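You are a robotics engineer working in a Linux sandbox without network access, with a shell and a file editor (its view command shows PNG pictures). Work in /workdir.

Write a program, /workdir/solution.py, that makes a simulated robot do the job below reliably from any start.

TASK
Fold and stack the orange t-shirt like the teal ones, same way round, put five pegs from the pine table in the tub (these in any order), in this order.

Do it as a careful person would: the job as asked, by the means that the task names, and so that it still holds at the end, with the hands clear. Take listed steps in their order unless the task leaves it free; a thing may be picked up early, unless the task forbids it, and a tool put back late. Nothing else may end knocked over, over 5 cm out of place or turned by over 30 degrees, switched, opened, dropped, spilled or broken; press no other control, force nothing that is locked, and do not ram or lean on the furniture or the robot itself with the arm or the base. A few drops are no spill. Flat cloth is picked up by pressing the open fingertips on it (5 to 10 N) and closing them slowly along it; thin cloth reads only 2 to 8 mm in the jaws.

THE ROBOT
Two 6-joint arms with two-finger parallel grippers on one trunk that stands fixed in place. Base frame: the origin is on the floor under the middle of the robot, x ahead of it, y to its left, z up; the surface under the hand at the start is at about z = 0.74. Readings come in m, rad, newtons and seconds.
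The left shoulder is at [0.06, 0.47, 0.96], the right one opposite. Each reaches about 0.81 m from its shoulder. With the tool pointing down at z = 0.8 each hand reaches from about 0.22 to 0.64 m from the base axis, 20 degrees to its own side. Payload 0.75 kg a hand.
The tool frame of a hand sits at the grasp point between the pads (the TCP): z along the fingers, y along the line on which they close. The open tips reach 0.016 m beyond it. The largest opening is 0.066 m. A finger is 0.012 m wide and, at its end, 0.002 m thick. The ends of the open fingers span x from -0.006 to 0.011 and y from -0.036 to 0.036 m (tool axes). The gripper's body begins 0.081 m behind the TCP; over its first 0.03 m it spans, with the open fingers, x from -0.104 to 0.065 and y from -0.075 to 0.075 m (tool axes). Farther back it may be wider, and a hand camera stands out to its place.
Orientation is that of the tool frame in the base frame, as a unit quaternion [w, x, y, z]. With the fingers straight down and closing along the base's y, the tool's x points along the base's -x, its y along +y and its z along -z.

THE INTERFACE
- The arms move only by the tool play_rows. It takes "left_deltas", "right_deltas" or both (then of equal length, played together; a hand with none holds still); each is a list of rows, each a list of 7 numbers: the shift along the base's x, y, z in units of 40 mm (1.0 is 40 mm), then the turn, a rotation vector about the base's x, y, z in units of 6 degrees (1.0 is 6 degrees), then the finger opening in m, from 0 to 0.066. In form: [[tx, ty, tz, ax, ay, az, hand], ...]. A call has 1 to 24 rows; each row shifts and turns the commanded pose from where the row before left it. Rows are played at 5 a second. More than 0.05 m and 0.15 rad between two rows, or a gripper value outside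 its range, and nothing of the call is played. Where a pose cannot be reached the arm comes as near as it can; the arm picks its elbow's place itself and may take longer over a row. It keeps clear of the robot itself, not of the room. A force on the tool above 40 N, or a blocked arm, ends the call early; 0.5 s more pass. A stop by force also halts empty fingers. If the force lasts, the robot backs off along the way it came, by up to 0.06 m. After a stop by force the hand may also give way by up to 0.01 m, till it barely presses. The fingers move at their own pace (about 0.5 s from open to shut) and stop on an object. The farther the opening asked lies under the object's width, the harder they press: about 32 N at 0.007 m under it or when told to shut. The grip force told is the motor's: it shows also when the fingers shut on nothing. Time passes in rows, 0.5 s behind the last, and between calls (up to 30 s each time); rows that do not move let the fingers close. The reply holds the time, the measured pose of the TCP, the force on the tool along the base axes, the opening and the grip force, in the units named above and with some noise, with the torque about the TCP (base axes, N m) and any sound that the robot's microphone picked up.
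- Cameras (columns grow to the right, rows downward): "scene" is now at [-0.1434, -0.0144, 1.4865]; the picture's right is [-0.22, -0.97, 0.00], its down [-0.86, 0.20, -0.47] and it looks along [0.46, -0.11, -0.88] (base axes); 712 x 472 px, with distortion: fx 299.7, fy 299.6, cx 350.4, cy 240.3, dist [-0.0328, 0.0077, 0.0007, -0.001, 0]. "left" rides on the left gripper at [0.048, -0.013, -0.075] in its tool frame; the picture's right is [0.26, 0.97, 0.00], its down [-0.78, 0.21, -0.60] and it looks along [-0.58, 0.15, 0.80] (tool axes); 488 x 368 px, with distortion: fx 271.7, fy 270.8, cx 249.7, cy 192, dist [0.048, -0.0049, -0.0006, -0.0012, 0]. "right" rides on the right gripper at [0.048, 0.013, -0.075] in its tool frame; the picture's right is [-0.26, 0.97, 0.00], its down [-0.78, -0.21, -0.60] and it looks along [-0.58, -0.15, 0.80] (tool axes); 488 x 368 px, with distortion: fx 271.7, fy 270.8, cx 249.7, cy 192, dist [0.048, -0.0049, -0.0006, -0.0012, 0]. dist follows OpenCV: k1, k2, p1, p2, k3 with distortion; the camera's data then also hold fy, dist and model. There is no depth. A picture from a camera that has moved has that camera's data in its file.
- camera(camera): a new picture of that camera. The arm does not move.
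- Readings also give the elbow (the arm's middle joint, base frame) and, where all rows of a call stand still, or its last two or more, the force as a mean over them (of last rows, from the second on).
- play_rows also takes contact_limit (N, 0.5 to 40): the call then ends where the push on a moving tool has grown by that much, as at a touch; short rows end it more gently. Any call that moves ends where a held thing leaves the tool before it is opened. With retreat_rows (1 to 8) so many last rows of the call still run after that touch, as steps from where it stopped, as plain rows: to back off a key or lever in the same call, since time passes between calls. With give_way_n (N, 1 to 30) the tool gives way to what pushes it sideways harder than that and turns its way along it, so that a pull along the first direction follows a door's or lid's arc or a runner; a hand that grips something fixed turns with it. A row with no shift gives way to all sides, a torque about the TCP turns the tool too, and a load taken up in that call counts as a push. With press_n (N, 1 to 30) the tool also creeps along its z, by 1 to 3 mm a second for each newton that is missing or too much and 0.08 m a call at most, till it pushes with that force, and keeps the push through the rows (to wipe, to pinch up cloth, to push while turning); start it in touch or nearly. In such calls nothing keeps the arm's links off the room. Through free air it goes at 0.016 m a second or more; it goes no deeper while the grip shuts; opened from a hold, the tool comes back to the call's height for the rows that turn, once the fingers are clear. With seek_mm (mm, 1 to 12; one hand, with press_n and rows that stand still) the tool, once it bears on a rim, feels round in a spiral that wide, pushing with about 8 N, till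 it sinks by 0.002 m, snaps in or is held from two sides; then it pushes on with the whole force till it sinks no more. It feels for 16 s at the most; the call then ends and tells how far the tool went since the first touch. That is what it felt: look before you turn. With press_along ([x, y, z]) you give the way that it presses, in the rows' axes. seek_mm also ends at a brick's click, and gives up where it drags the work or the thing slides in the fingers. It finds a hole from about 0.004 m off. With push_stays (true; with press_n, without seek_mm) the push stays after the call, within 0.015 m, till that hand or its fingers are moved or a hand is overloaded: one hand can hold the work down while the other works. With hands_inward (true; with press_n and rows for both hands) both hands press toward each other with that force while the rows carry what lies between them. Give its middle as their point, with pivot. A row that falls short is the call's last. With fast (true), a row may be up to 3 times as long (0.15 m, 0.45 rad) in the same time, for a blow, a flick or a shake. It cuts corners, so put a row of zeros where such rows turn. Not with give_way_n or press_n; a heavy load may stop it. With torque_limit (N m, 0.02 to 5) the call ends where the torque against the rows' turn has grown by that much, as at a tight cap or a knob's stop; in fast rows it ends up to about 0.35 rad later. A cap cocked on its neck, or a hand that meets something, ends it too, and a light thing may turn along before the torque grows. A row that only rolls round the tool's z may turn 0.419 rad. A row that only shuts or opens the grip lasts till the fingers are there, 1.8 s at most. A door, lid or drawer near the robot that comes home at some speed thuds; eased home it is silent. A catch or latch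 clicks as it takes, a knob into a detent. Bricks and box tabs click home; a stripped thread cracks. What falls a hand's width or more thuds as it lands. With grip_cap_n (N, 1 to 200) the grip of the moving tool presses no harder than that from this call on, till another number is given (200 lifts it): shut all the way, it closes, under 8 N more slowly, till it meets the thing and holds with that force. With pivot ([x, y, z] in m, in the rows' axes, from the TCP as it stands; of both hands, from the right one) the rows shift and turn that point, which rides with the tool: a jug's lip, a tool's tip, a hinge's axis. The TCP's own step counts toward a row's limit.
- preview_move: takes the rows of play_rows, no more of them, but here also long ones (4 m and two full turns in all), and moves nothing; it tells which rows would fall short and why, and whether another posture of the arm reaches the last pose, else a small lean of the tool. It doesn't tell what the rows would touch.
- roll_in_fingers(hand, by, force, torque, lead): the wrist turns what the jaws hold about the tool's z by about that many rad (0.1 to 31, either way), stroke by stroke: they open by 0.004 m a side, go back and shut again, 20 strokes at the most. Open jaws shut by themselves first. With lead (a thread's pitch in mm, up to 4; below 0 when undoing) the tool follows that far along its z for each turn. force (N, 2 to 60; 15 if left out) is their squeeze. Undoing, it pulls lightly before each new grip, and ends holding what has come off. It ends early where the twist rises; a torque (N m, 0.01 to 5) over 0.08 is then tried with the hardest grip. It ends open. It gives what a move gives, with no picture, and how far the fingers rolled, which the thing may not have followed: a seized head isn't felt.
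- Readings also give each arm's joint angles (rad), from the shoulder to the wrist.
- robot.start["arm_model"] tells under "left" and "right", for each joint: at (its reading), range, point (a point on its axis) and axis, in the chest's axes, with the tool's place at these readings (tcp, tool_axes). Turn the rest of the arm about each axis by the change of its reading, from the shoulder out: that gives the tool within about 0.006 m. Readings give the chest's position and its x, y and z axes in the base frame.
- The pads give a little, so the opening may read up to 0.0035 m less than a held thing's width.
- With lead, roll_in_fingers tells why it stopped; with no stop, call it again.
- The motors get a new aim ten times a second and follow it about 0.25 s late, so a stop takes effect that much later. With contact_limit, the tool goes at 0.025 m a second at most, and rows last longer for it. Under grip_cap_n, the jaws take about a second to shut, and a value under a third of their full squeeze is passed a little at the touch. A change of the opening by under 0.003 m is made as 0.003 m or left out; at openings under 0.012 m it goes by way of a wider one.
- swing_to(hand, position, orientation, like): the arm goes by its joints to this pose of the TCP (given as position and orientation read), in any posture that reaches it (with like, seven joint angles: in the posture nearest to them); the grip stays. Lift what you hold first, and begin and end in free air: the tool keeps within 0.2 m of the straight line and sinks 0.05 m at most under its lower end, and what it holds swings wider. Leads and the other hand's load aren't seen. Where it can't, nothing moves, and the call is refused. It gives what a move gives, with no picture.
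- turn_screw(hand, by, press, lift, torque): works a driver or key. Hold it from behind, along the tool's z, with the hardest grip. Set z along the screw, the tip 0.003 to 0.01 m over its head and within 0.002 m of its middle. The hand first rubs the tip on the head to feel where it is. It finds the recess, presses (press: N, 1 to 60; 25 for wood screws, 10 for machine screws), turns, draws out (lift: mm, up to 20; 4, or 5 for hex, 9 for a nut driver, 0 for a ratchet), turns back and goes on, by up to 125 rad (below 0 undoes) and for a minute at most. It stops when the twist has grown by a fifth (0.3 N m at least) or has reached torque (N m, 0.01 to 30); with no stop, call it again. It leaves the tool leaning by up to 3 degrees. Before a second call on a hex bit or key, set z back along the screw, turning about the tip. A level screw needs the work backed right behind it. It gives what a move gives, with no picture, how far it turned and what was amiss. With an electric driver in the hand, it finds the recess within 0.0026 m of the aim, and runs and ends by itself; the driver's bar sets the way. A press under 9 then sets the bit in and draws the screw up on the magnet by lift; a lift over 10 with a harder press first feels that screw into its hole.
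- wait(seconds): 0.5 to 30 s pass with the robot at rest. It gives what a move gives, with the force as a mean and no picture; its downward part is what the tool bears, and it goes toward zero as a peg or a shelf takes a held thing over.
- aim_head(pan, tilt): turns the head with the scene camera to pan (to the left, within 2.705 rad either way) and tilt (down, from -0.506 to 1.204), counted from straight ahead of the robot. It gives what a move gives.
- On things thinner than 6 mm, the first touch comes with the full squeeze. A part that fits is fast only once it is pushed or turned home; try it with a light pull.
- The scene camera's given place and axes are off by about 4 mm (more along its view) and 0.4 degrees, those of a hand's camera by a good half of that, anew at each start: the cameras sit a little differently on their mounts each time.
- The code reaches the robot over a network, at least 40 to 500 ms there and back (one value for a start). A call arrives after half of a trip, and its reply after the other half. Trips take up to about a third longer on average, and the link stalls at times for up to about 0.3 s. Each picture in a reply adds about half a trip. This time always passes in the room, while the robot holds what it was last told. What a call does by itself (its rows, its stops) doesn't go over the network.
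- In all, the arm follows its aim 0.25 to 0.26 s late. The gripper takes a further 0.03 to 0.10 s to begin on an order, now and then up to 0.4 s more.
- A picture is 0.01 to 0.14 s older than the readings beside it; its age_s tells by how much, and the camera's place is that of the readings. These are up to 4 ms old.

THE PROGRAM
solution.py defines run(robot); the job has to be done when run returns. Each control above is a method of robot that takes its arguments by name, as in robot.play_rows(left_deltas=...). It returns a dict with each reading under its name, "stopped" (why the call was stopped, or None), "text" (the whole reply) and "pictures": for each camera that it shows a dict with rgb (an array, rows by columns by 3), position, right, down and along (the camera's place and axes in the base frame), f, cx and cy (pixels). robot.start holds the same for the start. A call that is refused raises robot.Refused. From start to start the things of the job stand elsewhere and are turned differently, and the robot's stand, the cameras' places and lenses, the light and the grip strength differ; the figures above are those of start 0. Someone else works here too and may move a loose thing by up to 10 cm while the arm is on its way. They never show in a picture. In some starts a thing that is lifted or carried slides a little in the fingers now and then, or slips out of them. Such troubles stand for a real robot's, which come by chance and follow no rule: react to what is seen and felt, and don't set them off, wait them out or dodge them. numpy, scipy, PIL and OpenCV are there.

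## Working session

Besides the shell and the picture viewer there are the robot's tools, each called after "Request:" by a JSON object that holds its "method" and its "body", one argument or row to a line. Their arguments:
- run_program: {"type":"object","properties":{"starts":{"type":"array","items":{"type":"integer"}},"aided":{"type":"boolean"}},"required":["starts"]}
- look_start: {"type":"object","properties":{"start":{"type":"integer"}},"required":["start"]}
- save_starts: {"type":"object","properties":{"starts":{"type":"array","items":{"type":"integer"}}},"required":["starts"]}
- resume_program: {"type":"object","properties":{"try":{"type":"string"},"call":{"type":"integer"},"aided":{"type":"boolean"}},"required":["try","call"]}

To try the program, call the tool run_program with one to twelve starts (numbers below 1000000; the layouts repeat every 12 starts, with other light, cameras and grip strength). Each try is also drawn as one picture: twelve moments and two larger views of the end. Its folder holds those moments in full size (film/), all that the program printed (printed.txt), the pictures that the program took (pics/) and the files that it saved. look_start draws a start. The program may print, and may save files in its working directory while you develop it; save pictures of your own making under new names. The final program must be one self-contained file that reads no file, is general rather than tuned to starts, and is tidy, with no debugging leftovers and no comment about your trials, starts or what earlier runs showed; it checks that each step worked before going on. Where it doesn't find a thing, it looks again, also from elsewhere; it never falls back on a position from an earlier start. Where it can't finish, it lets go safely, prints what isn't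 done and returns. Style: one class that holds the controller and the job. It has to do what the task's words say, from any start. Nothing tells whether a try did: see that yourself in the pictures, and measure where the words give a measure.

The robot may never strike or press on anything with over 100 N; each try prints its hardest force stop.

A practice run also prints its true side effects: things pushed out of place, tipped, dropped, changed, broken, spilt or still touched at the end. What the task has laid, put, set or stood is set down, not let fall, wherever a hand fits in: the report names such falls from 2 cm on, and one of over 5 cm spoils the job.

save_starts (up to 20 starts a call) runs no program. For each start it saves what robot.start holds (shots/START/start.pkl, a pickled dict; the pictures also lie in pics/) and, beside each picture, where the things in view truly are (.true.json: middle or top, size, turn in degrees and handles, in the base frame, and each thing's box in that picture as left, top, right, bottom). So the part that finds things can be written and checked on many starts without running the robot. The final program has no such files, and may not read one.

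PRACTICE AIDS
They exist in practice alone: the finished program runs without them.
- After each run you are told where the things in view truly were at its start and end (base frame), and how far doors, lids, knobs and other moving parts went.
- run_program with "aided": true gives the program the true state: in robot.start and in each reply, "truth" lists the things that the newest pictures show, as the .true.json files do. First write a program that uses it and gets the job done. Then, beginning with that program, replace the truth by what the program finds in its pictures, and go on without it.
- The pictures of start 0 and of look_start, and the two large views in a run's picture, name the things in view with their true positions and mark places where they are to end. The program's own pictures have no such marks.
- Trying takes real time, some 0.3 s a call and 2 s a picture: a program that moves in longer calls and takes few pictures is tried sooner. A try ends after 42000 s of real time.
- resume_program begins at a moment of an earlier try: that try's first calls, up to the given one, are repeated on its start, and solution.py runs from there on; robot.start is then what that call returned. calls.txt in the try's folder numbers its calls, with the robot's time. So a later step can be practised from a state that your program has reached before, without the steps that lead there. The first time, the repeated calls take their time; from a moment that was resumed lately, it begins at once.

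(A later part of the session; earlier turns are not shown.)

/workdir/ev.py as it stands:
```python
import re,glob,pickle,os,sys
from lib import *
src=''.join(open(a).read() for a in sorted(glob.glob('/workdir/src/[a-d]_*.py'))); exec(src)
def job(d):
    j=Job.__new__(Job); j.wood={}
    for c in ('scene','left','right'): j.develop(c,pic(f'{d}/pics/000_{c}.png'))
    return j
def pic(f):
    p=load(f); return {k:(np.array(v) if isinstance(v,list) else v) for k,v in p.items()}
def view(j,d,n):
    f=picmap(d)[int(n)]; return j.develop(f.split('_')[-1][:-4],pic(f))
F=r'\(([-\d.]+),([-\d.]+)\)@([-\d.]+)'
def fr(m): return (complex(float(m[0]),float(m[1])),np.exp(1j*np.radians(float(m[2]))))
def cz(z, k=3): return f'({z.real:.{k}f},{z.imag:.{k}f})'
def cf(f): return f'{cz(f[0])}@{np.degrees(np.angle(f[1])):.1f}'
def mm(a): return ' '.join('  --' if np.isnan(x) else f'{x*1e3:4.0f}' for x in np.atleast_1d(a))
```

```bash
cd /workdir && sed -n 800,1169p solution.py
```

```text
        for straight in np.arange(0.22, 0.055, -0.01):
            short = np.interp(straight, [0.08, 0.16], [0.095, TRAIL])
            second = end + pile[1] * (short + straight + 1j * radius)
            if abs(second - SHOULDER['right']) + np.hypot(radius, short) < 0.68:
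                break
        across = unit(second - first)
        away = heading * (across / heading) ** np.linspace(0, 1, 20)
        home = across * (-pile[1] / across) ** np.linspace(0, 1, 20)
        points = np.r_[start, first + away * (TRAIL + 1j * radius), second + home * (short + 1j * radius), end]
        gone = np.r_[0, np.cumsum(np.abs(np.diff(points)))]
        even = np.linspace(0, gone[-1], round(100 * gone[-1]) + 1)
        return np.interp(even, gone, points), unit(np.interp(even, gone, np.r_[heading, away, home, -pile[1]]))

    def sight_crease(self, name, frame, sizes, facing, heights):
        """How far from where it is expected the right hand finds a crease, looking down on each end of it."""
        corner, offsets = CREASE - sizes[1] + 1j * (HALF_WIDTH + sizes[0]), []
        self.go('right', self.lifted('right', 0.12))
        for side in (-1, 1):
            point = place(frame, mirror(corner + 0.012, side))
            poses = [self.aim('right', point, heights[1] + rise, facing, OPEN) for rise in (0.08, 0.035)]
            self.go('right', *poses, step=0.045)
            outline = place(frame, half([corner - 0.05j, corner, corner + 0.06], side))
            offsets.append(self.peek('right', name, outline, heights))
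        return np.mean([offset or 0j for offset in offsets])

    def grip_crease(self, frame, sizes, facing, base, attempt):
        """Pinches the middle of the crease and lifts it. Gives how far along `facing` from it the hand is, or None."""
        heights = (base + 0.008, base + 0.025)
        middle = CREASE - sizes[1] + 1j * (self.sight_crease('orange', frame, sizes, facing, heights) / frame[1]).imag
        point = place(frame, middle + 0.01 + 0.004 * attempt)
        grip = dict(point=point, height=base + 0.004, facing=facing, width=0.05, anchor=0j, heights=heights,
                    lean=self.lean_for('right', point, (-0.015, 0.08)),
                    outline=place(frame, middle + np.array([-0.06j, 0.06j])))
        if not self.pinch({'right': grip}, 10 + attempt):
            return None
        aside = dot(flat(self.measured('right')[0]) - point, facing)
        if self.go('right', self.lifted('right', base + 0.025), step=0.02) and self.holds_cloth('right'):
            return aside
        self.let_go('right')
        return None

    def tow(self, points, headings, start, end):
        """Draws the held crease along a stretch of its way. Gives how far it got.

        At first the fingers lean back, so that the crease's ends come over with its middle. At the
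        pile the hand goes high, so that little of the shirt's weight drags on it.
        """
        last = len(points) - 1
        marks = np.r_[0, 4, 10, FLIPPED, FLIPPED + 8, last - np.r_[48, 36, 25, 13, 5, 3, 1, 0]]
        heights = 0.06, 0.085, 0.11, 0.11, 0.098, 0.098, 0.11, 0.11, 0.145, 0.145, 0.125, 0.09, 0.065
        for _ in range(3):
            lag = flat(np.clip(self.lag('right'), -0.01, 0.01))
            arrived = self.go('right', *[
                self.aim('right', points[k] + lag, np.interp(k, marks, heights), 1j * headings[k], 0,
                         -headings[k] * np.interp(k, [0, 10, FLIPPED + 8], [0, 0.7, 0]))
                for k in range(start + 1, end + 1) if (end - k) % 3 == 0 or k > last - 6], step=0.047)
            if arrived:
                return end
            start += np.argmin(np.abs(points[start:end] - flat(self.command['right'][0])))
            if not self.holds_cloth('right'):
                break
        return start

    def trailing(self, view, hitch, heading):
        """By what angle the collar end trails to the right of its heading, seen from the hand."""
        angles, radii = np.linspace(-1.1, 1.1, 111), np.arange(0.08, 0.25, 0.003)[:, None]
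        cloth = self.mask(view, 'orange', hitch - heading * radii * np.exp(1j * angles), 0.01) > 0
        length = np.median((cloth * radii).max(axis=0)[np.abs(angles) < 0.45])
        band = (cloth & (np.abs(radii - length + 0.0225) < 0.0125)).sum(axis=0)
        return band @ angles / band.sum() + 0.2 if band.sum() > 200 else None

    def haul(self, way, pile, offset, done):
        """Tows the shirt on from where it is, steering by the camera. Gives the way, the pile and how far it got."""
        (points, headings), swerve, marks = way, np.zeros(len(way[0])), np.arange(len(way[0]))
        last = marks[-1]
        for until, gain in ((FLIPPED, 0), (last - 48, 0), (last - 33, 1), (last - 24, 1.5), (last, 0)):
            if until <= done:
                continue
            done = self.tow(points + 1j * headings * swerve, headings, done, until)
            if done == last or done < until or not self.holds_cloth('right'):
                break
            view = self.photo('scene')
            now = until == last - 48 and self.find_pile(view, pile)
            if now and abs(place(now[0], MIDDLE) - place(pile, MIDDLE)) > 0.02:
                share = np.clip((marks - done) / 15, 0, 1)
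                points = points + share * (place(now[0], local(pile, points)) - points)
                headings, pile = headings * (now[0][1] / pile[1]) ** share, now[0]
            angle = gain and self.trailing(view, flat(self.measured('right')[0]) - offset / 2, headings[done])
            if angle:
                against = np.clip(gain * (TRAIL * angle - swerve[done]), -0.05, 0.05)
                swerve = np.interp(marks, [done, done + 6, last - 16, last - 6], [swerve[done], against, against, 0])
        return (points, headings), pile, done

    def sight_pile(self):
        """The pile's frame, and within it the frame at which the top view shows the pile."""
        for _ in range(3):
            pile, sizes = self.locate('the teal pile', 'right', self.find_pile)[1]
            seen = self.find_pile(self.top_view(pile), pile)
            if seen and abs(place(seen[0], MIDDLE) - place(pile, MIDDLE)) < 0.06:
                return pile, sizes, (local(pile, seen[0][0]), seen[0][1] / pile[1])
        raise RuntimeError('the hand could not see the teal pile')

    def stack(self, frame):
        """Draws the folded shirt by its crease over itself, so that the collar comes up, and onto the pile.

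        Gives the pile's frame for the scene camera, in the top view and for the fingers.
        """
        done, base, sought = 0, 0.0, (self.find_packet, frame)
        pile, pile_sizes, bias = self.sight_pile()
        offset = self.sight_crease('teal', pile, pile_sizes, -1j * pile[1], (0.008, 0.034))
        for attempt in range(4):
            _, (frame, sizes) = self.locate('the folded shirt', 'right', *sought)
            heading = -frame[1] if done else frame[1]
            aside = self.grip_crease(frame, sizes, 1j * heading, base, attempt)
            if aside is None:
                continue
            if not done:
                end = place(pile, CREASE - sizes[1] - pile_sizes[1] + 0.007 - 1j * aside) + offset
                way = self.route(flat(self.command['right'][0]), heading, pile, end)
                self.go('right', self.shifted('right', up=0.035))
            way, pile, done = self.haul(way, pile, offset, done)
            kept = self.holds_cloth('right')
            self.let_go('right', opening=0.035)
            if kept and done == len(way[0]) - 1:
                return pile, (place(pile, bias[0]), pile[1] * bias[1]), (pile[0] + offset, pile[1])
            done = np.argmin(np.abs(way[0] - flat(self.command['right'][0])))
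            if done <= 20:
                done = 0
            else:
                base = PILE_TOP * (done > len(way[0]) - 100 * LENGTH)
                sought = (self.find_dropped, way[0][done], base)
        raise RuntimeError('the folded shirt could not be brought onto the pile')

    # ------------------------------------------------------------------ squaring the stack

    def top_view(self, pile):
        """The right hand's picture of the pile, always from one pose, so that the arm's errors stay the same."""
        self.park('right')
        return self.watch('right', place(pile, MIDDLE), PILE_TOP, 0.38, pile[1])

    def collar_offset(self, view, pile):
        """How far the dark arc of the collar's seam lies from its place on the pile."""
        points, shifts = self.grid(0.41 + 0j, 0.08, 0.14, 0.001), self.grid(0j, 0.025, 0.06, 0.002).reshape(-1, 1)
        red, _, light = self.sample(view, place(pile, points), PILE_TOP + 0.008)
        coarse, fine = (cv2.GaussianBlur(np.log(light + 0.02), (0, 0), blur) for blur in (4, 1.5))
        dark = np.clip(coarse - fine, -0.03, 0.03) * cv2.erode((red > 0.25).astype(np.uint8), np.ones((9, 9)))
        arc = 0.022 - 0.058 * np.exp(1j * np.linspace(-1.3, 1.3, 60))
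        arcs = (0.42 + shifts + arc * np.exp(1j * shifts.imag / 0.17) - points[0, 0]).astype(np.complex64) / 0.001
        scores = cv2.remap(cv2.GaussianBlur(dark, (0, 0), 2), arcs.imag, arcs.real, cv2.INTER_LINEAR).mean(axis=1)
        if scores.max() < 0.007:
            raise RuntimeError('the collar does not show on top of the pile')
        return shifts[scores.argmax(), 0] + 0.003j

    def overhangs(self, view, name, pile, height):
        """For each way out from the pile's middle: how far that colour stands over its edge, and where on the edge."""
        points, found = self.grid(0j, 0.2, 0.18, 0.002), {}
        mask = (self.mask(view, name, place(pile, points + MIDDLE), height) > 0).astype(np.uint8)
        cloth = np.r_[0, points[cv2.morphologyEx(mask, cv2.MORPH_OPEN, np.ones((3, 3))) > 0]]
        for out, edge in ((1, LENGTH / 2), (-1, LENGTH / 2), (1j, HALF_WIDTH), (-1j, HALF_WIDTH)):
            beyond = cloth / out - edge
            along = np.median(beyond[beyond.real > beyond.real.max() - 0.005].imag)
            found[out] = beyond.real.max(), MIDDLE + out * (edge + 1j * np.clip(along, -0.08, 0.08))
        return found

    def stroke(self, pile, collar, error):
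        """Draws the shirt back over the pile by its error, with the fingertips on its chest."""
        start = 0.365 + 1j * collar.imag - 0.03 * unit(error)
        start -= max(0, start.real - 0.378)
        goal = start - unit(error) * min(1.3 * abs(error), 0.035)
        self.slide('right', place(pile, start), place(pile, goal), -1j * pile[1], 0.05, PILE_TOP + 0.003, 6)

    def flatten(self, pile):
        """Presses the folds of the stacked shirt down with the open fingertips. Gives the height that they felt."""
        felt = []
        for point in place(pile, np.array([0.375 - 0.055j, 0.266 - 0.064j, 0.266, 0.266 + 0.064j, 0.375 + 0.055j])):
            self.go('right', self.lifted('right', 0.11),
                    *[self.aim('right', point, height, -1j * pile[1], 0.045) for height in (0.11, 0.075)])
            self.press({'right': (point, PILE_TOP + 0.004)}, 4)
            felt.append(self.measured('right')[0][2] - TABLE)
        return np.median(felt)

    def pat(self, pile, out, excess, edge, height):
        """Pushes cloth that stands over a side of the pile back with the sides of the open fingers."""
        def pose(point, level):
            return self.aim('right', place(pile, point - 0.009j), level, -1j * pile[1], 0.04)

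        start = edge + out * (excess + 0.025)
        self.go('right', pose(start, 0.14), pose(start, height - 0.008))
        lag = self.lag('right')
        self.go('right', pose(edge - 0.002 * out + flat(lag) / pile[1], height + lag[2]), step=0.01)
        self.go('right', pose(start, height + lag[2]), pose(start, 0.14), step=0.025)

    def square_up(self, pile, pile_seen, pile_felt):
        """Strokes the shirt to the middle of the pile, presses it flat and pats its sides in."""
        strokes, pats, top = 0, 0, None
        while True:
            view = self.top_view(pile)
            showing = self.overhangs(view, 'teal', pile_seen, PILE_TOP - 0.008)
            pushed = sum(out * (excess + 0.005) for out, (excess, _) in showing.items() if excess > 0.008)
            pile_seen, pile_felt = [(place(frame, pushed), frame[1]) for frame in (pile_seen, pile_felt)]
            collar = self.collar_offset(view, pile_seen)
            over = self.overhangs(view, 'orange', pile_seen, PILE_TOP + 0.014)
            ahead, behind, left, right = (excess for excess, _ in over.values())
            error = complex((ahead - behind) / 2, collar.imag / 2 + (left - right) / 4)
            if strokes < 3 and abs(error) > (0.012 if top is None else 0.017):
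                self.stroke(pile_felt, collar, error)
                strokes += 1
            elif top is None:
                top = self.flatten(pile_felt)
            elif pats < 3 and max(left, right, left + right) > 0.0165:
                out, pats = 1j if left > right else -1j, pats + 1
                self.pat(pile_felt, out, *over[out], top - 0.001 - 0.002 * pats)
            elif max(ahead, behind, left, right, abs(ahead + behind), abs(left + right)) > 0.025:
                raise RuntimeError('the shirt does not lie square on the pile')
            else:
                return

    def shirt(self):
        self.fold_side(-1, set())
        self.fold_side(1, {-1})
        self.square_up(*self.stack(self.fold_hem()))

    # ------------------------------------------------------------------ the pegs

    def find_pegs(self, view, tub, centre=0.52 + 0.1j, half_x=0.36, half_y=0.75, pitch=0.002):
        """The frames of the pegs outside the tub that the picture shows around a place, the nearest first."""
        points = self.grid(centre, half_x, half_y, pitch)
        mask = (self.mask(view, 'blue', points, PEG_HEIGHT * 0.6) > 0).astype(np.uint8)
        mask = cv2.morphologyEx(mask, cv2.MORPH_CLOSE, np.ones((int(0.006 / pitch),) * 2))
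        count, labels = cv2.connectedComponents(mask)
        pegs = []
        for blob in (points[labels == k] for k in range(1, count)):
            at = local(tub, blob.mean())
            if not 0.0004 < len(blob) * pitch ** 2 < 0.007 or max(abs(at.real), abs(at.imag)) < 0.065:
                continue
            direction = np.sqrt(unit(((blob - blob.mean()) ** 2).sum()))
            low, high = np.percentile(local((blob.mean(), direction), blob).real, [1, 99])
            if high - low > 0.4 * PEG_LENGTH:
                pegs.append((blob.mean() + direction * (low + high) / 2, direction))
        return sorted(pegs, key=lambda peg: abs(peg[0] - centre))

    def find_tub(self, view):
        points = self.grid(0.5 + 0.2j, 0.36, 0.5, 0.005)
        mask = self.mask(view, 'white', points, TUB_HEIGHT / 2)
        mask[self.mask(view, 'blue', points, TUB_HEIGHT / 2) > 0] = 0.5
        frame, _ = self.search(mask, points, 1.15 * TUB, np.radians(np.arange(0, 90, 10)), 6)
        frame, _, match = self.fit(view, 'white', frame, TUB, (0.0, TUB_HEIGHT))
        return frame if match > 0.55 else None

    def holds_peg(self):
        return self.command['left'][2] == 0 and 0.005 < self.opening('left') < 0.03

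    def take_peg(self, peg, tub):
        """Picks up the peg at or near this frame with the left hand and lifts it. False if it didn't."""
        def over(height, opening):
            facing = peg[1] * np.sign(dot(peg[1], peg[0] - SHOULDER['left']))
            clear_of_trunk = np.interp(peg[0].real, [0.2, 0.25], [-0.35, 0]) + 0j
            lean = self.lean_for('left', peg[0], (-0.015, 0.06), clear_of_trunk)
            return xyz(peg[0], height), tool(facing, lean), opening

        self.go('left', self.lifted('left', 0.12), over(0.12, OPEN), step=0.045)
        grip = None
        for _ in range(6):
            if grip:
                self.go('left', withdrawn(grip, 0.05), withdrawn(grip, 0.026))
            else:
                self.go('left', self.lifted('left', 0.05), over(0.075, OPEN), over(0.05, OPEN))
            seen = self.find_pegs(self.photo('left'), tub, peg[0], 0.15, 0.15, 0.001)
            if not seen:
                return False
            moved = local(peg, seen[0][0])
            if grip and abs(moved.imag) < 0.012 and abs(moved.real) < 0.022:
                break
            peg = seen[0]
            tilt, outward = abs(over(0, 0)[1].apply([0, 1, 0])[2]), unit(peg[0] - SHOULDER['left'])
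            opening = 0.05 - 0.02 * tilt
            grip = over(0.003 + tilt * opening / 2, opening) if abs(moved) < 0.022 and not grip else None
            if grip and tilt > 0.4:
                self.slide('left', peg[0] + 0.028 * outward, SHOULDER['left'] + 0.62 * outward, outward, 0.03, 0.004, 0)
                return False
        else:
            return False
        self.press({'left': (peg[0], grip[0][2] - TABLE)}, 5)
        self.go('left', *[self.shifted('left', up=0.003 - tilt * (opening - width) / 4, opening=width)
                          for width in (opening, 0.032, 0.022, 0.014, 0, 0)])
        gripped = self.holds_peg()
        self.go('left', self.shifted('left', opening=0 if gripped else opening))
        self.go('left', self.shifted('left', up=0.03), self.lifted('left', 0.09))
        return gripped and self.holds_peg()

    def set_peg(self, centre, outward, facing, count, spare):
        """Lowers the peg into its place in the tub till it touches or the fingers are at the rim, and lets go."""
        slot, height = ((0.028, 0.014), (0.006, 0.014), (-0.012, 0.02), (0.022, 0.028), (0.0, 0.028))[count]
        slot = np.clip(0.73 - abs(centre - SHOULDER['left']), -0.025, slot)
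        point = centre + outward * slot
        lean = self.lean_for('left', point, (0.0, 0.09), 0.25 * outward * (slot > 0.01))
        rotation, tilt = tool(facing, lean), dot(lean, outward)
        room = TUB_SIDE / 2 + slot - 0.012 * np.cos(tilt)
        height = np.clip(TUB_HEIGHT - room / np.tan(tilt + FINGER_WEDGE) + 0.012 * np.sin(tilt) + spare, height, 0.05)
        if not self.go('left', *[(xyz(point + 0.003 * outward, h), rotation, 0) for h in (0.102, 0.075)]):
            return False
        for _ in range(5):
            push, above = self.state['left_contact_force'][2], self.measured('left')[0][2] - TABLE - height
            drop = max(above - 0.013, min(above, 0.013))
            if (above < 0.003 or not self.go('left', self.shifted('left', up=-drop), step=0.02)
                    or self.state['left_contact_force'][2] > max(push, 4) + 3):
                break
        self.go('left', self.shifted('left', opening=self.opening('left') + 0.008))
        self.go('left', self.shifted('left', 0.008 * unit(point - SHOULDER['left']), 0.085), step=0.025)
        return True

    def store_peg(self, tub, count, spare):
        """Sets the held peg into the tub beside or on those that are there. False if it didn't."""
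        for attempt in range(3):
            outward = tub[1] * 1j ** round(np.angle((tub[0] - SHOULDER['left']) / tub[1]) / (np.pi / 2))
            facing = max(1j * outward, -1j * outward, key=lambda way: dot(way, tub[0] - SHOULDER['left']))
            lookout = tub[0] + 0.055 * facing - 0.02 * outward
            self.go('left', self.aim('left', lookout, 0.105, facing, 0, 0.25 * outward), step=0.045)
            if not self.holds_peg():
                return False
            walls = border(place((tub[0], facing), TUB[:4]), 0.005)
            offset, seen = self.offset(self.photo('left'), 'white', *walls, (0.0, TUB_HEIGHT), 0.035)
            ahead = (dot(seen, facing) > 0.7).sum()
            sure = min(ahead, len(seen) - ahead) >= 3
            if (sure or attempt) and self.set_peg(tub[0] + offset * sure, outward, facing, count, spare):
                return True
            self.go('left', self.lifted('left', 0.1), self.aim('left', 0.3 + 0.5j, 0.1, 1, 0), step=0.045)
            tub = self.find_tub(self.photo('scene')) or tub
        raise RuntimeError('a peg could not be set into the tub')

    def pegs(self):
        """Moves pegs into the tub till five are in; one that turns up beside it again doesn't count."""
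        count, left, home = 0, None, None
        for _ in range(14):
            view, tub = self.locate('the tub', 'left', self.find_tub)
            loose, home = self.find_pegs(view, tub), home or tub[0]
            spare = 0.004 + np.clip(abs(tub[0] - home) - 0.003, 0, 0.02)
            if left is not None and len(loose) > left:
                count -= any(abs(peg[0] - tub[0]) < 0.15 for peg in loose)
            if count == 5:
                return
            loose = loose or self.locate('one more peg', 'left', self.find_pegs, tub)[1]
            nearest = min(loose, key=lambda peg: abs(peg[0] - SHOULDER['left']))
            stored = self.take_peg(nearest, tub) and self.store_peg(tub, count, spare)
            count, left = count + stored, len(loose) - 1 if stored else None
        raise RuntimeError(f'only {count} pegs are in the tub')

    # ------------------------------------------------------------------ the job

    def stand_clear(self):
        """Lowers whatever the hands still hold, lets go of it and takes them away."""
        for hand in HANDS:
            if self.command[hand][2] == 0:
                drop = self.command[hand][0][2] - TABLE - 0.015
                self.go(hand, self.shifted(hand, up=-drop), step=0.01, contact_limit=10)
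                self.let_go(hand)
        self.park(*HANDS)

    def run(self):
        clear = ('taking the hands clear', self.stand_clear)
        for name, step in (('folding and stacking the shirt', self.shirt), clear,
                           ('putting five pegs in the tub', self.pegs), clear):
            try:
                step()
            except (RuntimeError, self.robot.Refused) as trouble:
                print(f'Not done: {name}; {trouble}.')


def run(robot):
    Job(robot).run()
```

View /tmp/e.png

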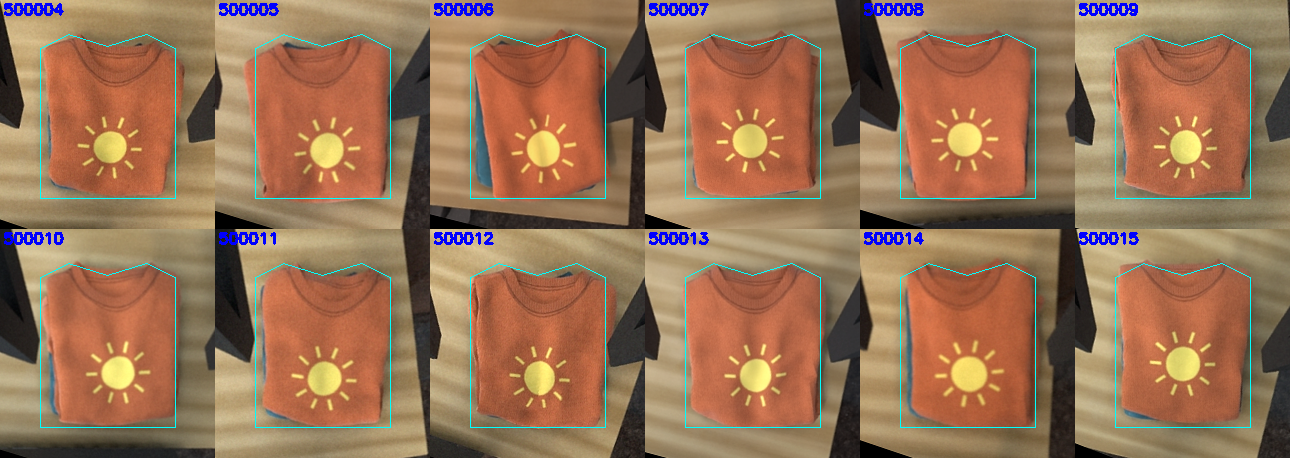

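Request:
{"method": "run_program", "body": {
  "starts": [600000,600001,600002,600003,600004,600005,600006,600007,600008,600009,600010,600011]
}}

```text
start 600000: the program ran to its end; ended at 301 s after 210 calls; force stops 0; side effects: peg was let fall 3 cm into its place; picture: runs/049_start600000/film.png
truly, at the start (base frame, m): orange t-shirt middle [0.441, -0.265, 0.742], its own corners (two of the hem, then the upper outer ends) [[0.228, -0.454, 0.742], [0.193, -0.123, 0.742], [0.529, -0.001, 0.743], [0.582, -0.504, 0.743]], the middle of its top edge [0.643, -0.243, 0.742], 100% lying open; peg middle [0.304, 0.161, 0.748], turned 112.0 degrees; peg tub top [0.739, 0.26, 0.744], turned 75.0 degrees; peg middle [0.327, -0.06, 0.748], turned -169.0 degrees; peg middle [0.59, 0.117, 0.748], turned -60.0 degrees; peg middle [0.236, 0.002, 0.748], turned 89.0 degrees; peg middle [0.469, 0.12, 0.748], turned -23.0 degrees
truly, at the end (base frame, m): orange t-shirt middle [0.35, -0.616, 0.794], its own corners (two of the hem, then the upper outer ends) [[0.429, -0.555, 0.787], [0.425, -0.696, 0.787], [0.396, -0.558, 0.795], [0.395, -0.67, 0.797]], the middle of its top edge [0.463, -0.622, 0.783], 27% lying open; peg middle [0.766, 0.247, 0.752], turned 63.0 degrees; peg tub top [0.739, 0.26, 0.744], turned 75.0 degrees; peg middle [0.746, 0.261, 0.752], turned 48.0 degrees; peg middle [0.73, 0.275, 0.752], turned -121.0 degrees; peg middle [0.77, 0.265, 0.768], turned 85.0 degrees; peg middle [0.75, 0.263, 0.768], turned -91.0 degrees; folded teal t-shirt middle [0.356, -0.616, 0.771], turned -90.0 degrees; folded teal t-shirt middle [0.355, -0.613, 0.75], turned -93.0 degrees

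start 600001: the program ran to its end; ended at 308 s after 219 calls; force stops 0; side effects: none; picture: runs/049_start600001/film.png
truly, at the start (base frame, m): orange t-shirt middle [0.441, -0.265, 0.742], its own corners (two of the hem, then the upper outer ends) [[0.228, -0.454, 0.742], [0.193, -0.123, 0.742], [0.529, -0.001, 0.743], [0.582, -0.504, 0.743]], the middle of its top edge [0.643, -0.243, 0.742], 100% lying open; peg middle [0.417, 0.182, 0.748], turned -141.0 degrees; peg tub top [0.699, 0.21, 0.744], turned -175.0 degrees; peg middle [0.51, 0.151, 0.748], turned 153.0 degrees; peg middle [0.346, -0.03, 0.748], turned -105.0 degrees; peg middle [0.472, 0.042, 0.748], turned -131.0 degrees; peg middle [0.368, 0.057, 0.748], turned -48.0 degrees
truly, at the end (base frame, m): orange t-shirt middle [0.359, -0.648, 0.794], its own corners (two of the hem, then the upper outer ends) [[0.433, -0.543, 0.785], [0.449, -0.693, 0.787], [0.368, -0.642, 0.787], [0.41, -0.672, 0.795]], the middle of its top edge [0.463, -0.631, 0.784], 27% lying open; peg middle [0.748, 0.223, 0.752], turned 86.0 degrees; peg tub top [0.705, 0.213, 0.744], turned -176.0 degrees; peg middle [0.718, 0.222, 0.752], turned -96.0 degrees; peg middle [0.693, 0.225, 0.752], turned 99.0 degrees; peg middle [0.744, 0.224, 0.768], turned -89.0 degrees; peg middle [0.721, 0.216, 0.768], turned -76.0 degrees; folded teal t-shirt middle [0.36, -0.652, 0.771], turned -80.0 degrees; folded teal t-shirt middle [0.36, -0.642, 0.75], turned -83.0 degrees

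start 600002: the program ran to its end; ended at 390 s after 248 calls; force stops 0; side effects: none; picture: runs/049_start600002/film.png
truly, at the start (base frame, m): orange t-shirt middle [0.473, -0.122, 0.742], its own corners (two of the hem, then the upper outer ends) [[0.259, -0.31, 0.742], [0.226, 0.021, 0.742], [0.562, 0.141, 0.743], [0.612, -0.361, 0.743]], the middle of its top edge [0.675, -0.102, 0.742], 100% lying open; peg middle [0.372, 0.347, 0.748], turned 4.0 degrees; peg tub top [0.597, 0.313, 0.744], turned -99.0 degrees; peg middle [0.732, 0.304, 0.748], turned -12.0 degrees; peg middle [0.358, 0.184, 0.748], turned -87.0 degrees; peg middle [0.265, 0.137, 0.748], turned -62.0 degrees; peg middle [0.496, 0.165, 0.748], turned -126.0 degrees; tub middle [0.597, 0.313, 0.762], turned -99.0 degrees
truly, at the end (base frame, m): orange t-shirt middle [0.357, -0.501, 0.792], its own corners (two of the hem, then the upper outer ends) [[0.428, -0.413, 0.795], [0.41, -0.56, 0.786], [0.41, -0.425, 0.793], [0.41, -0.534, 0.791]], the middle of its top edge [0.475, -0.48, 0.783], 29% lying open; peg middle [0.629, 0.303, 0.752], turned -109.0 degrees; peg tub top [0.596, 0.314, 0.744], turned -100.0 degrees; peg middle [0.593, 0.312, 0.752], turned -103.0 degrees; peg middle [0.573, 0.328, 0.752], turned -93.0 degrees; peg middle [0.616, 0.316, 0.752], turned -105.0 degrees; peg middle [0.59, 0.33, 0.768], turned -99.0 degrees; folded teal t-shirt middle [0.374, -0.502, 0.771], turned -86.0 degrees; folded teal t-shirt middle [0.374, -0.497, 0.75], turned -89.0 degrees
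Not done: folding and stacking the shirt; the shirt does not lie square on the pile.

start 600003: the program ran to its end; ended at 350 s after 230 calls; force stops 0; side effects: none; picture: runs/049_start600003/film.png
truly, at the start (base frame, m): orange t-shirt middle [0.506, -0.167, 0.742], its own corners (two of the hem, then the upper outer ends) [[0.296, -0.361, 0.742], [0.256, -0.03, 0.742], [0.59, 0.097, 0.743], [0.65, -0.404, 0.743]], the middle of its top edge [0.707, -0.143, 0.742], 100% lying open; peg middle [0.361, 0.118, 0.748], turned 0.0 degrees; peg tub top [0.693, 0.413, 0.744], turned 105.0 degrees; peg middle [0.285, 0.066, 0.748], turned -93.0 degrees; peg middle [0.308, 0.221, 0.748], turned 75.0 degrees; peg middle [0.645, 0.145, 0.748], turned -155.0 degrees; peg middle [0.531, 0.215, 0.748], turned -158.0 degrees
truly, at the end (base frame, m): orange t-shirt middle [0.488, -0.533, 0.793], its own corners (two of the hem, then the upper outer ends) [[0.585, -0.468, 0.788], [0.539, -0.611, 0.787], [0.542, -0.515, 0.786], [0.528, -0.582, 0.793]], the middle of its top edge [0.599, -0.545, 0.783], 27% lying open; peg middle [0.729, 0.427, 0.752], turned 109.0 degrees; peg tub top [0.693, 0.413, 0.744], turned 105.0 degrees; peg middle [0.697, 0.422, 0.752], turned -83.0 degrees; peg middle [0.678, 0.421, 0.752], turned -74.0 degrees; peg middle [0.714, 0.427, 0.763], turned 104.0 degrees; peg middle [0.693, 0.421, 0.769], turned 105.0 degrees; folded teal t-shirt middle [0.492, -0.535, 0.771], turned -99.0 degrees; folded teal t-shirt middle [0.49, -0.536, 0.75], turned -102.0 degrees

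start 600004: the program ran to its end; ended at 331 s after 224 calls; force stops 0; side effects: none; picture: runs/049_start600004/film.png
truly, at the start (base frame, m): orange t-shirt middle [0.441, -0.065, 0.742], its own corners (two of the hem, then the upper outer ends) [[0.228, -0.254, 0.742], [0.193, 0.077, 0.742], [0.529, 0.199, 0.743], [0.582, -0.304, 0.743]], the middle of its top edge [0.643, -0.043, 0.742], 100% lying open; peg middle [0.445, 0.352, 0.748], turned -130.0 degrees; peg tub top [0.696, 0.247, 0.744], turned -69.0 degrees; peg middle [0.225, 0.296, 0.748], turned -3.0 degrees; peg middle [0.305, 0.368, 0.748], turned 87.0 degrees; peg middle [0.444, 0.209, 0.748], turned 23.0 degrees; peg middle [0.63, 0.395, 0.748], turned 106.0 degrees; folded teal t-shirt middle [0.336, -0.394, 0.771], turned -93.0 degrees; folded teal t-shirt middle [0.334, -0.393, 0.75], turned -95.0 degrees
truly, at the end (base frame, m): orange t-shirt middle [0.335, -0.388, 0.794], its own corners (two of the hem, then the upper outer ends) [[0.391, -0.306, 0.797], [0.426, -0.441, 0.791], [0.392, -0.363, 0.787], [0.393, -0.429, 0.793]], the middle of its top edge [0.449, -0.387, 0.782], 27% lying open; peg tub top [0.692, 0.247, 0.744], turned -68.0 degrees; peg middle [0.683, 0.246, 0.752], turned 104.0 degrees; peg middle [0.714, 0.258, 0.768], turned -68.0 degrees; peg middle [0.688, 0.255, 0.768], turned 114.0 degrees; folded teal t-shirt middle [0.336, -0.394, 0.771], turned -93.0 degrees; folded teal t-shirt middle [0.334, -0.393, 0.75], turned -95.0 degrees

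start 600005: the program ran to its end; ended at 347 s after 227 calls; force stops 0; side effects: none; picture: runs/049_start600005/film.png
truly, at the start (base frame, m): orange t-shirt middle [0.43, -0.168, 0.742], its own corners (two of the hem, then the upper outer ends) [[0.209, -0.348, 0.742], [0.189, -0.016, 0.742], [0.529, 0.091, 0.743], [0.56, -0.412, 0.743]], the middle of its top edge [0.632, -0.155, 0.742], 100% lying open; peg middle [0.568, 0.142, 0.748], turned 24.0 degrees; peg tub top [0.572, 0.384, 0.744], turned 38.0 degrees; peg middle [0.341, 0.242, 0.748], turned -97.0 degrees; peg middle [0.289, 0.104, 0.748], turned -61.0 degrees; peg middle [0.696, 0.165, 0.748], turned 57.0 degrees; peg middle [0.255, 0.244, 0.748], turned 159.0 degrees; tub middle [0.572, 0.384, 0.762], turned 38.0 degrees
truly, at the end (base frame, m): orange t-shirt middle [0.353, -0.521, 0.794], its own corners (two of the hem, then the upper outer ends) [[0.435, -0.433, 0.784], [0.417, -0.597, 0.787], [0.404, -0.489, 0.787], [0.398, -0.554, 0.791]], the middle of its top edge [0.465, -0.527, 0.783], 28% lying open; peg middle [0.595, 0.351, 0.752], turned -135.0 degrees; peg tub top [0.572, 0.384, 0.744], turned 38.0 degrees; peg middle [0.57, 0.379, 0.752], turned 36.0 degrees; peg middle [0.551, 0.395, 0.752], turned 43.0 degrees; peg middle [0.579, 0.359, 0.752], turned 48.0 degrees; peg middle [0.561, 0.381, 0.768], turned 51.0 degrees; folded teal t-shirt middle [0.369, -0.522, 0.771], turned -94.0 degrees; folded teal t-shirt middle [0.367, -0.523, 0.75], turned -96.0 degrees; tub middle [0.572, 0.384, 0.762], turned 38.0 degrees

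start 600006: the program ran to its end; ended at 324 s after 206 calls; force stops 0; side effects: none; picture: runs/049_start600006/film.png
truly, at the start (base frame, m): orange t-shirt middle [0.47, -0.166, 0.742], its own corners (two of the hem, then the upper outer ends) [[0.266, -0.365, 0.742], [0.216, -0.036, 0.742], [0.545, 0.1, 0.742], [0.621, -0.399, 0.743]], the middle of its top edge [0.67, -0.136, 0.742], 100% lying open; peg middle [0.349, 0.16, 0.748], turned 10.0 degrees; peg tub top [0.754, 0.379, 0.744], turned -99.0 degrees; peg middle [0.421, 0.223, 0.748], turned 171.0 degrees; peg middle [0.351, 0.246, 0.748], turned -96.0 degrees; peg middle [0.622, 0.283, 0.748], turned 161.0 degrees; peg middle [0.461, 0.147, 0.748], turned -156.0 degrees
truly, at the end (base frame, m): orange t-shirt middle [0.323, -0.498, 0.794], its own corners (two of the hem, then the upper outer ends) [[0.396, -0.455, 0.785], [0.398, -0.553, 0.787], [0.371, -0.449, 0.797], [0.385, -0.528, 0.792]], the middle of its top edge [0.442, -0.494, 0.783], 28% lying open; peg tub top [0.747, 0.379, 0.744], turned -100.0 degrees; peg middle [0.749, 0.369, 0.752], turned 73.0 degrees; peg middle [0.729, 0.372, 0.752], turned -109.0 degrees; peg middle [0.761, 0.366, 0.77], turned -105.0 degrees; peg middle [0.742, 0.371, 0.768], turned -98.0 degrees; folded teal t-shirt middle [0.333, -0.502, 0.771], turned -89.0 degrees; folded teal t-shirt middle [0.331, -0.499, 0.75], turned -91.0 degrees

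start 600007: the program ran to its end; ended at 369 s after 235 calls; force stops 0; side effects: peg was let fall 2 cm into its place; picture: runs/049_start600007/film.png
truly, at the start (base frame, m): orange t-shirt middle [0.456, -0.265, 0.742], its own corners (two of the hem, then the upper outer ends) [[0.253, -0.466, 0.742], [0.201, -0.137, 0.742], [0.53, 0.002, 0.743], [0.609, -0.497, 0.743]], the middle of its top edge [0.656, -0.234, 0.742], 100% lying open; peg middle [0.279, -0.047, 0.748], turned 59.0 degrees; peg tub top [0.727, 0.302, 0.744], turned -100.0 degrees; peg middle [0.403, 0.048, 0.748], turned -93.0 degrees; peg middle [0.268, 0.188, 0.748], turned -10.0 degrees; peg middle [0.536, 0.031, 0.748], turned -4.0 degrees; peg middle [0.574, 0.121, 0.748], turned 94.0 degrees; tub middle [0.727, 0.302, 0.762], turned -100.0 degrees
truly, at the end (base frame, m): orange t-shirt middle [0.367, -0.641, 0.794], its own corners (two of the hem, then the upper outer ends) [[0.45, -0.577, 0.789], [0.434, -0.722, 0.787], [0.415, -0.586, 0.794], [0.415, -0.708, 0.804]], the middle of its top edge [0.474, -0.645, 0.783], 26% lying open; peg middle [0.731, 0.298, 0.752], turned -110.0 degrees; peg tub top [0.714, 0.305, 0.744], turned -100.0 degrees; peg middle [0.712, 0.307, 0.752], turned -104.0 degrees; peg middle [0.694, 0.315, 0.752], turned 76.0 degrees; peg middle [0.73, 0.304, 0.768], turned 79.0 degrees; peg middle [0.707, 0.311, 0.768], turned -101.0 degrees; folded teal t-shirt middle [0.367, -0.645, 0.771], turned -94.0 degrees; folded teal t-shirt middle [0.365, -0.651, 0.75], turned -99.0 degrees
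truly, parts that move: top dark chest of drawers dark drawer slides from 0 (shut) to 313 (open) mm: 0 at the start, 0 to 0 on the way, 0 at the end
Not done: folding and stacking the shirt; the shirt does not lie square on the pile.

start 600008: the program ran to its end; ended at 431 s after 256 calls; force stops 0; side effects: none; picture: runs/049_start600008/film.png
truly, at the start (base frame, m): orange t-shirt middle [0.441, -0.265, 0.742], its own corners (two of the hem, then the upper outer ends) [[0.228, -0.454, 0.742], [0.193, -0.123, 0.742], [0.529, -0.001, 0.743], [0.582, -0.504, 0.743]], the middle of its top edge [0.643, -0.243, 0.742], 100% lying open; peg middle [0.479, 0.058, 0.748], turned 35.0 degrees; peg middle [0.379, 0.184, 0.748], turned -112.0 degrees; peg middle [0.361, 0.087, 0.748], turned -169.0 degrees; peg middle [0.577, 0.062, 0.748], turned 154.0 degrees; peg middle [0.347, 0.01, 0.748], turned 170.0 degrees
truly, at the end (base frame, m): orange t-shirt middle [0.347, -0.633, 0.791], its own corners (two of the hem, then the upper outer ends) [[0.354, -0.506, 0.758], [0.45, -0.64, 0.793], [0.392, -0.583, 0.787], [0.424, -0.64, 0.794]], the middle of its top edge [0.46, -0.593, 0.783], 31% lying open; peg tub top [0.684, 0.298, 0.744], turned 106.0 degrees; peg middle [0.684, 0.311, 0.752], turned 102.0 degrees; peg middle [0.663, 0.301, 0.752], turned 92.0 degrees; peg middle [0.697, 0.317, 0.768], turned -72.0 degrees; peg middle [0.679, 0.304, 0.768], turned 107.0 degrees; folded teal t-shirt middle [0.36, -0.639, 0.771], turned -67.0 degrees; folded teal t-shirt middle [0.357, -0.624, 0.75], turned -73.0 degrees
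truly, parts that move: top dark chest of drawers dark drawer slides from 0 (shut) to 313 (open) mm: 0 at the start, 0 to 0 on the way, 0 at the end

start 600009: the program ran to its end; ended at 422 s after 237 calls; force stops 0; side effects: none; picture: runs/049_start600009/film.png
truly, at the start (base frame, m): orange t-shirt middle [0.441, -0.065, 0.742], its own corners (two of the hem, then the upper outer ends) [[0.228, -0.254, 0.742], [0.193, 0.077, 0.742], [0.529, 0.199, 0.743], [0.582, -0.304, 0.743]], the middle of its top edge [0.643, -0.043, 0.742], 100% lying open; peg middle [0.477, 0.252, 0.748], turned -14.0 degrees; peg tub top [0.485, 0.381, 0.744], turned 180.0 degrees; peg middle [0.682, 0.378, 0.748], turned 17.0 degrees; peg middle [0.317, 0.33, 0.748], turned 176.0 degrees; peg middle [0.281, 0.264, 0.748], turned -143.0 degrees; peg middle [0.63, 0.251, 0.748], turned 26.0 degrees; tub middle [0.485, 0.381, 0.762], turned 180.0 degrees
truly, at the end (base frame, m): orange t-shirt middle [0.405, -0.447, 0.794], its own corners (two of the hem, then the upper outer ends) [[0.482, -0.398, 0.793], [0.485, -0.479, 0.789], [0.462, -0.409, 0.798], [0.465, -0.464, 0.798]], the middle of its top edge [0.512, -0.412, 0.783], 29% lying open; peg middle [0.53, 0.385, 0.752], turned 85.0 degrees; peg tub top [0.487, 0.381, 0.744], turned 180.0 degrees; peg middle [0.49, 0.39, 0.752], turned 93.0 degrees; peg middle [0.467, 0.389, 0.752], turned -89.0 degrees; peg middle [0.513, 0.396, 0.752], turned -96.0 degrees; peg middle [0.482, 0.388, 0.768], turned -92.0 degrees; folded teal t-shirt middle [0.409, -0.443, 0.771], turned -78.0 degrees; folded teal t-shirt middle [0.408, -0.434, 0.75], turned -81.0 degrees; tub middle [0.487, 0.381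, 0.762], turned 180.0 degrees

start 600010: the program ran to its end; ended at 341 s after 242 calls; force stops 0; side effects: none; picture: runs/049_start600010/film.png
truly, at the start (base frame, m): orange t-shirt middle [0.488, -0.175, 0.742], its own corners (two of the hem, then the upper outer ends) [[0.275, -0.364, 0.742], [0.24, -0.033, 0.742], [0.576, 0.088, 0.743], [0.628, -0.414, 0.743]], the middle of its top edge [0.69, -0.153, 0.742], 100% lying open; peg middle [0.234, 0.299, 0.748], turned -171.0 degrees; peg tub top [0.745, 0.326, 0.744], turned 103.0 degrees; peg middle [0.57, 0.427, 0.748], turned 174.0 degrees; peg middle [0.42, 0.201, 0.748], turned -153.0 degrees; peg middle [0.536, 0.246, 0.748], turned -16.0 degrees; peg middle [0.606, 0.146, 0.748], turned -41.0 degrees; tub middle [0.745, 0.326, 0.762], turned 103.0 degrees
truly, at the end (base frame, m): orange t-shirt middle [0.369, -0.569, 0.795], its own corners (two of the hem, then the upper outer ends) [[0.459, -0.493, 0.788], [0.449, -0.628, 0.787], [0.368, -0.559, 0.788], [0.412, -0.597, 0.801]], the middle of its top edge [0.477, -0.552, 0.784], 26% lying open; peg middle [0.779, 0.343, 0.752], turned 100.0 degrees; peg middle [0.763, 0.345, 0.752], turned 96.0 degrees; peg middle [0.72, 0.339, 0.752], turned 106.0 degrees; peg middle [0.777, 0.351, 0.768], turned -70.0 degrees; peg middle [0.743, 0.34, 0.752], turned -80.0 degrees; folded teal t-shirt middle [0.375, -0.564, 0.771], turned -87.0 degrees; folded teal t-shirt middle [0.375, -0.559, 0.75], turned -89.0 degrees
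truly, parts that move: top dark chest of drawers dark drawer slides from 0 (shut) to 313 (open) mm: 0 at the start, 0 to 0 on the way, 0 at the end

start 600011: the program ran to its end; ended at 363 s after 220 calls; force stops 0; side effects: none; picture: runs/049_start600011/film.png
truly, at the start (base frame, m): orange t-shirt middle [0.491, -0.215, 0.742], its own corners (two of the hem, then the upper outer ends) [[0.278, -0.404, 0.742], [0.243, -0.073, 0.742], [0.579, 0.048, 0.743], [0.632, -0.454, 0.743]], the middle of its top edge [0.693, -0.193, 0.742], 100% lying open; peg middle [0.353, 0.138, 0.748], turned 177.0 degrees; peg tub top [0.721, 0.288, 0.744], turned -30.0 degrees; peg middle [0.286, 0.235, 0.748], turned -139.0 degrees; peg middle [0.578, 0.211, 0.748], turned -39.0 degrees; peg middle [0.542, 0.136, 0.748], turned 166.0 degrees; peg middle [0.299, 0.037, 0.748], turned 115.0 degrees; tub middle [0.721, 0.288, 0.762], turned -30.0 degrees
truly, at the end (base frame, m): orange t-shirt middle [0.409, -0.59, 0.795], its own corners (two of the hem, then the upper outer ends) [[0.474, -0.502, 0.79], [0.49, -0.638, 0.787], [0.445, -0.562, 0.786], [0.468, -0.622, 0.796]], the middle of its top edge [0.516, -0.569, 0.783], 26% lying open; peg middle [0.723, 0.27, 0.752], turned -122.0 degrees; peg tub top [0.715, 0.289, 0.744], turned -31.0 degrees; peg middle [0.706, 0.279, 0.752], turned -115.0 degrees; peg middle [0.694, 0.296, 0.752], turned -106.0 degrees; peg middle [0.723, 0.273, 0.768], turned 71.0 degrees; peg middle [0.696, 0.283, 0.77], turned -121.0 degrees; folded teal t-shirt middle [0.41, -0.588, 0.771], turned -76.0 degrees; folded teal t-shirt middle [0.408, -0.579, 0.75], turned -78.0 degrees
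```

```bash
cd /workdir && python3 fq.py 049; cat fq.py
```

```text
600000  229  193   89   -2 |   -1    3    5   -2 |    2    7    5    7 |   -5    7 2 
600001  223  197   87    4 |   -9    7   -8   17 |    4    8    6    9 |    7    9 2 
600002  243  200   90   12 |   11   12    6   22 |    4    9    3    2 |   19    5 5 Not done: folding and stacking the shirt; the shirt does not lie square on the p
600003  226  186   90    4 |   -6    2   -2    5 |    3    9    1    8 |    7   11 3 
600004  224  190   88    3 |   -8    1   -3   12 |    4    7    4    8 |   11   13 2 
600005  231  203   86    2 |    7   -4    0   14 |    4   10    4   12 |    3    1 3 
600006  231  184   89    0 |    1    1  -11    6 |    4    7    1   11 |    7   11 2 
600007  223  191   88    0 |   -6   -0   -9   11 |    4    8    2   12 |   15    5 6 Not done: folding and stacking the shirt; the shirt does not lie square on the p
600008  237  210   86    4 |   12    2    2   19 |    3    6    4   15 |    9   11 6 
600009  230  197   88    6 |   -1    6    0    8 |    4    8    5    5 |   13   13 3 
600010  220  183   90    4 |  -10    3   -4    2 |    3    8    3    6 |   11    5 3 
600011  225  184   88   -6 |   -5    7    2   -8 |    3    8    3   12 |   -7    9 2 
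        228  192   88    3 |   -3    2   -1    9 |    4    8    4    9 |    8    9
          6    8    1    4 |    7    4    5    8 |    1    1    1    3 |    7    4
          L    W fill  rot | over: near far r l  | stick near far r l  | collar v,u looks
# fq.py prefix : measures of unaided runs from their pictures -> /tmp/e.png (pile), /tmp/t.png (tub), /tmp/s.png (all top views)
from ev import *
def tops(d):
    j=job(d); m=picmap(d); R=[n for n in m if 'right' in m[n]]; pos={n:np.array(json.load(open(m[n][:-3]+'json'))['position']) for n in R}
    T=[n for n in R if np.linalg.norm(pos[n]-pos[R[-1]])<0.025]
    j.note=lambda *a:0; s=max(n for n in m if 'scene' in m[n] and n<T[0]); pile=j.find_pile(view(j,d,s))[0]
    return j,T,j.find_pile(view(j,d,T[0]),pile)[0],m
def measure(j,v,f):
    G=j.grid(MIDDLE+0j,0.17,0.16,0.001)
    m=j.mask(v,'orange',place(f,G),0.056); o=cv2.morphologyEx((m>0).astype(np.uint8),cv2.MORPH_OPEN,np.ones((4,4)))
    c=max(cv2.findContours(o,cv2.RETR_EXTERNAL,cv2.CHAIN_APPROX_NONE)[0],key=cv2.contourArea); o[:]=0; cv2.drawContours(o,[c],-1,1,-1)
    h=np.zeros_like(o); cv2.drawContours(h,[cv2.convexHull(c)],-1,1,-1); o|=h&cv2.dilate((m==0).astype(np.uint8),np.ones((5,5)))
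    z=G[o>0]-MIDDLE
    an=np.radians(np.arange(-20,20,.5)); ar=[np.ptp((z*np.exp(-1j*t)).real)*np.ptp((z*np.exp(-1j*t)).imag) for t in an]; t=an[np.argmin(ar)]; w=z*np.exp(-1j*t)
    def edge(a,b):
        k=np.round(b*1e3).astype(int); k-=k.min(); e=np.full(k.max()+1,-1.); np.maximum.at(e,k,a); return e.max()-np.median(e[len(e)//10:-len(e)//10])
    try: c=j.collar_offset(v,f)
    except RuntimeError: c=np.nan+0j
    return [np.ptp(w.real),np.ptp(w.imag),len(z)*1e-6/min(ar)/10,np.degrees(t)/1e3,-z.real.min()-.1145,z.real.max()-.1145,-z.imag.min()-.0945,z.imag.max()-.0945,
            edge(-w.real,w.imag),edge(w.real,w.imag),edge(-w.imag,w.real),edge(w.imag,w.real),c.imag,c.real]
def show(v,f,tag,res):
    im=ortho_frame(v,[f[0].real,f[0].imag],[f[1].real,f[1].imag],0.795,0.18,0.5,-.15,.15,res).astype(np.float32); im=np.clip(im*200/np.percentile(im[...,0],90),0,255).astype(np.uint8)
    P=both_sides(PACKET); cv2.polylines(im,[np.round(np.c_[(.15-P.imag)/res,(.5-P.real)/res]).astype(np.int32)],True,(0,255,255),1); cv2.putText(im,tag,(3,14),0,0.5,(0,0,255),2); return im
def sheet(name,ims,cols):
    ims=ims+[np.zeros_like(ims[0])]*(-len(ims)%cols); save(name,np.vstack([np.hstack(ims[i:i+cols]) for i in range(0,len(ims),cols)]))
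if __name__=='__main__':
    E,U,S,R=[],[],[],[]
    for d in sorted(glob.glob(f'runs/{sys.argv[1]}_*')):
        st=d.split('start')[1]
        try: j,T,f,m=tops(d); v=view(j,d,T[-1]); r=measure(j,v,f)
        except Exception as e: print(st,'no top view',e); continue
        R.append(r); print(st,mm(r[:4]),'|',mm(r[4:8]),'|',mm(r[8:12]),'|',mm(r[12:]),len(T)-1,open(d+'/printed.txt').read().strip()[:80])
        E.append(show(v,f,st,0.0014)); S+=[show(view(j,d,n),f,f'{st[-2:]} #{n}',0.002) for n in T[1:]]
        v=view(j,d,max(n for n in m if 'scene' in m[n])); t=j.find_tub(v)
        im=ortho(v,0.76,0.18,0.86,-0.14,0.5,0.0028).astype(np.float32); U.append(np.clip(im*200/np.percentile(im[...,0],90),0,255).astype(np.uint8))
    for fn in (np.median,np.std): r=fn(R,axis=0); print('      ',mm(r[:4]),'|',mm(r[4:8]),'|',mm(r[8:12]),'|',mm(r[12:]))
    print('          L    W fill  rot | over: near far r l  | stick near far r l  | collar v,u looks')
    sheet('/tmp/e.png',E,6); sheet('/tmp/t.png',U,6); sheet('/tmp/s.png',S,11)
```

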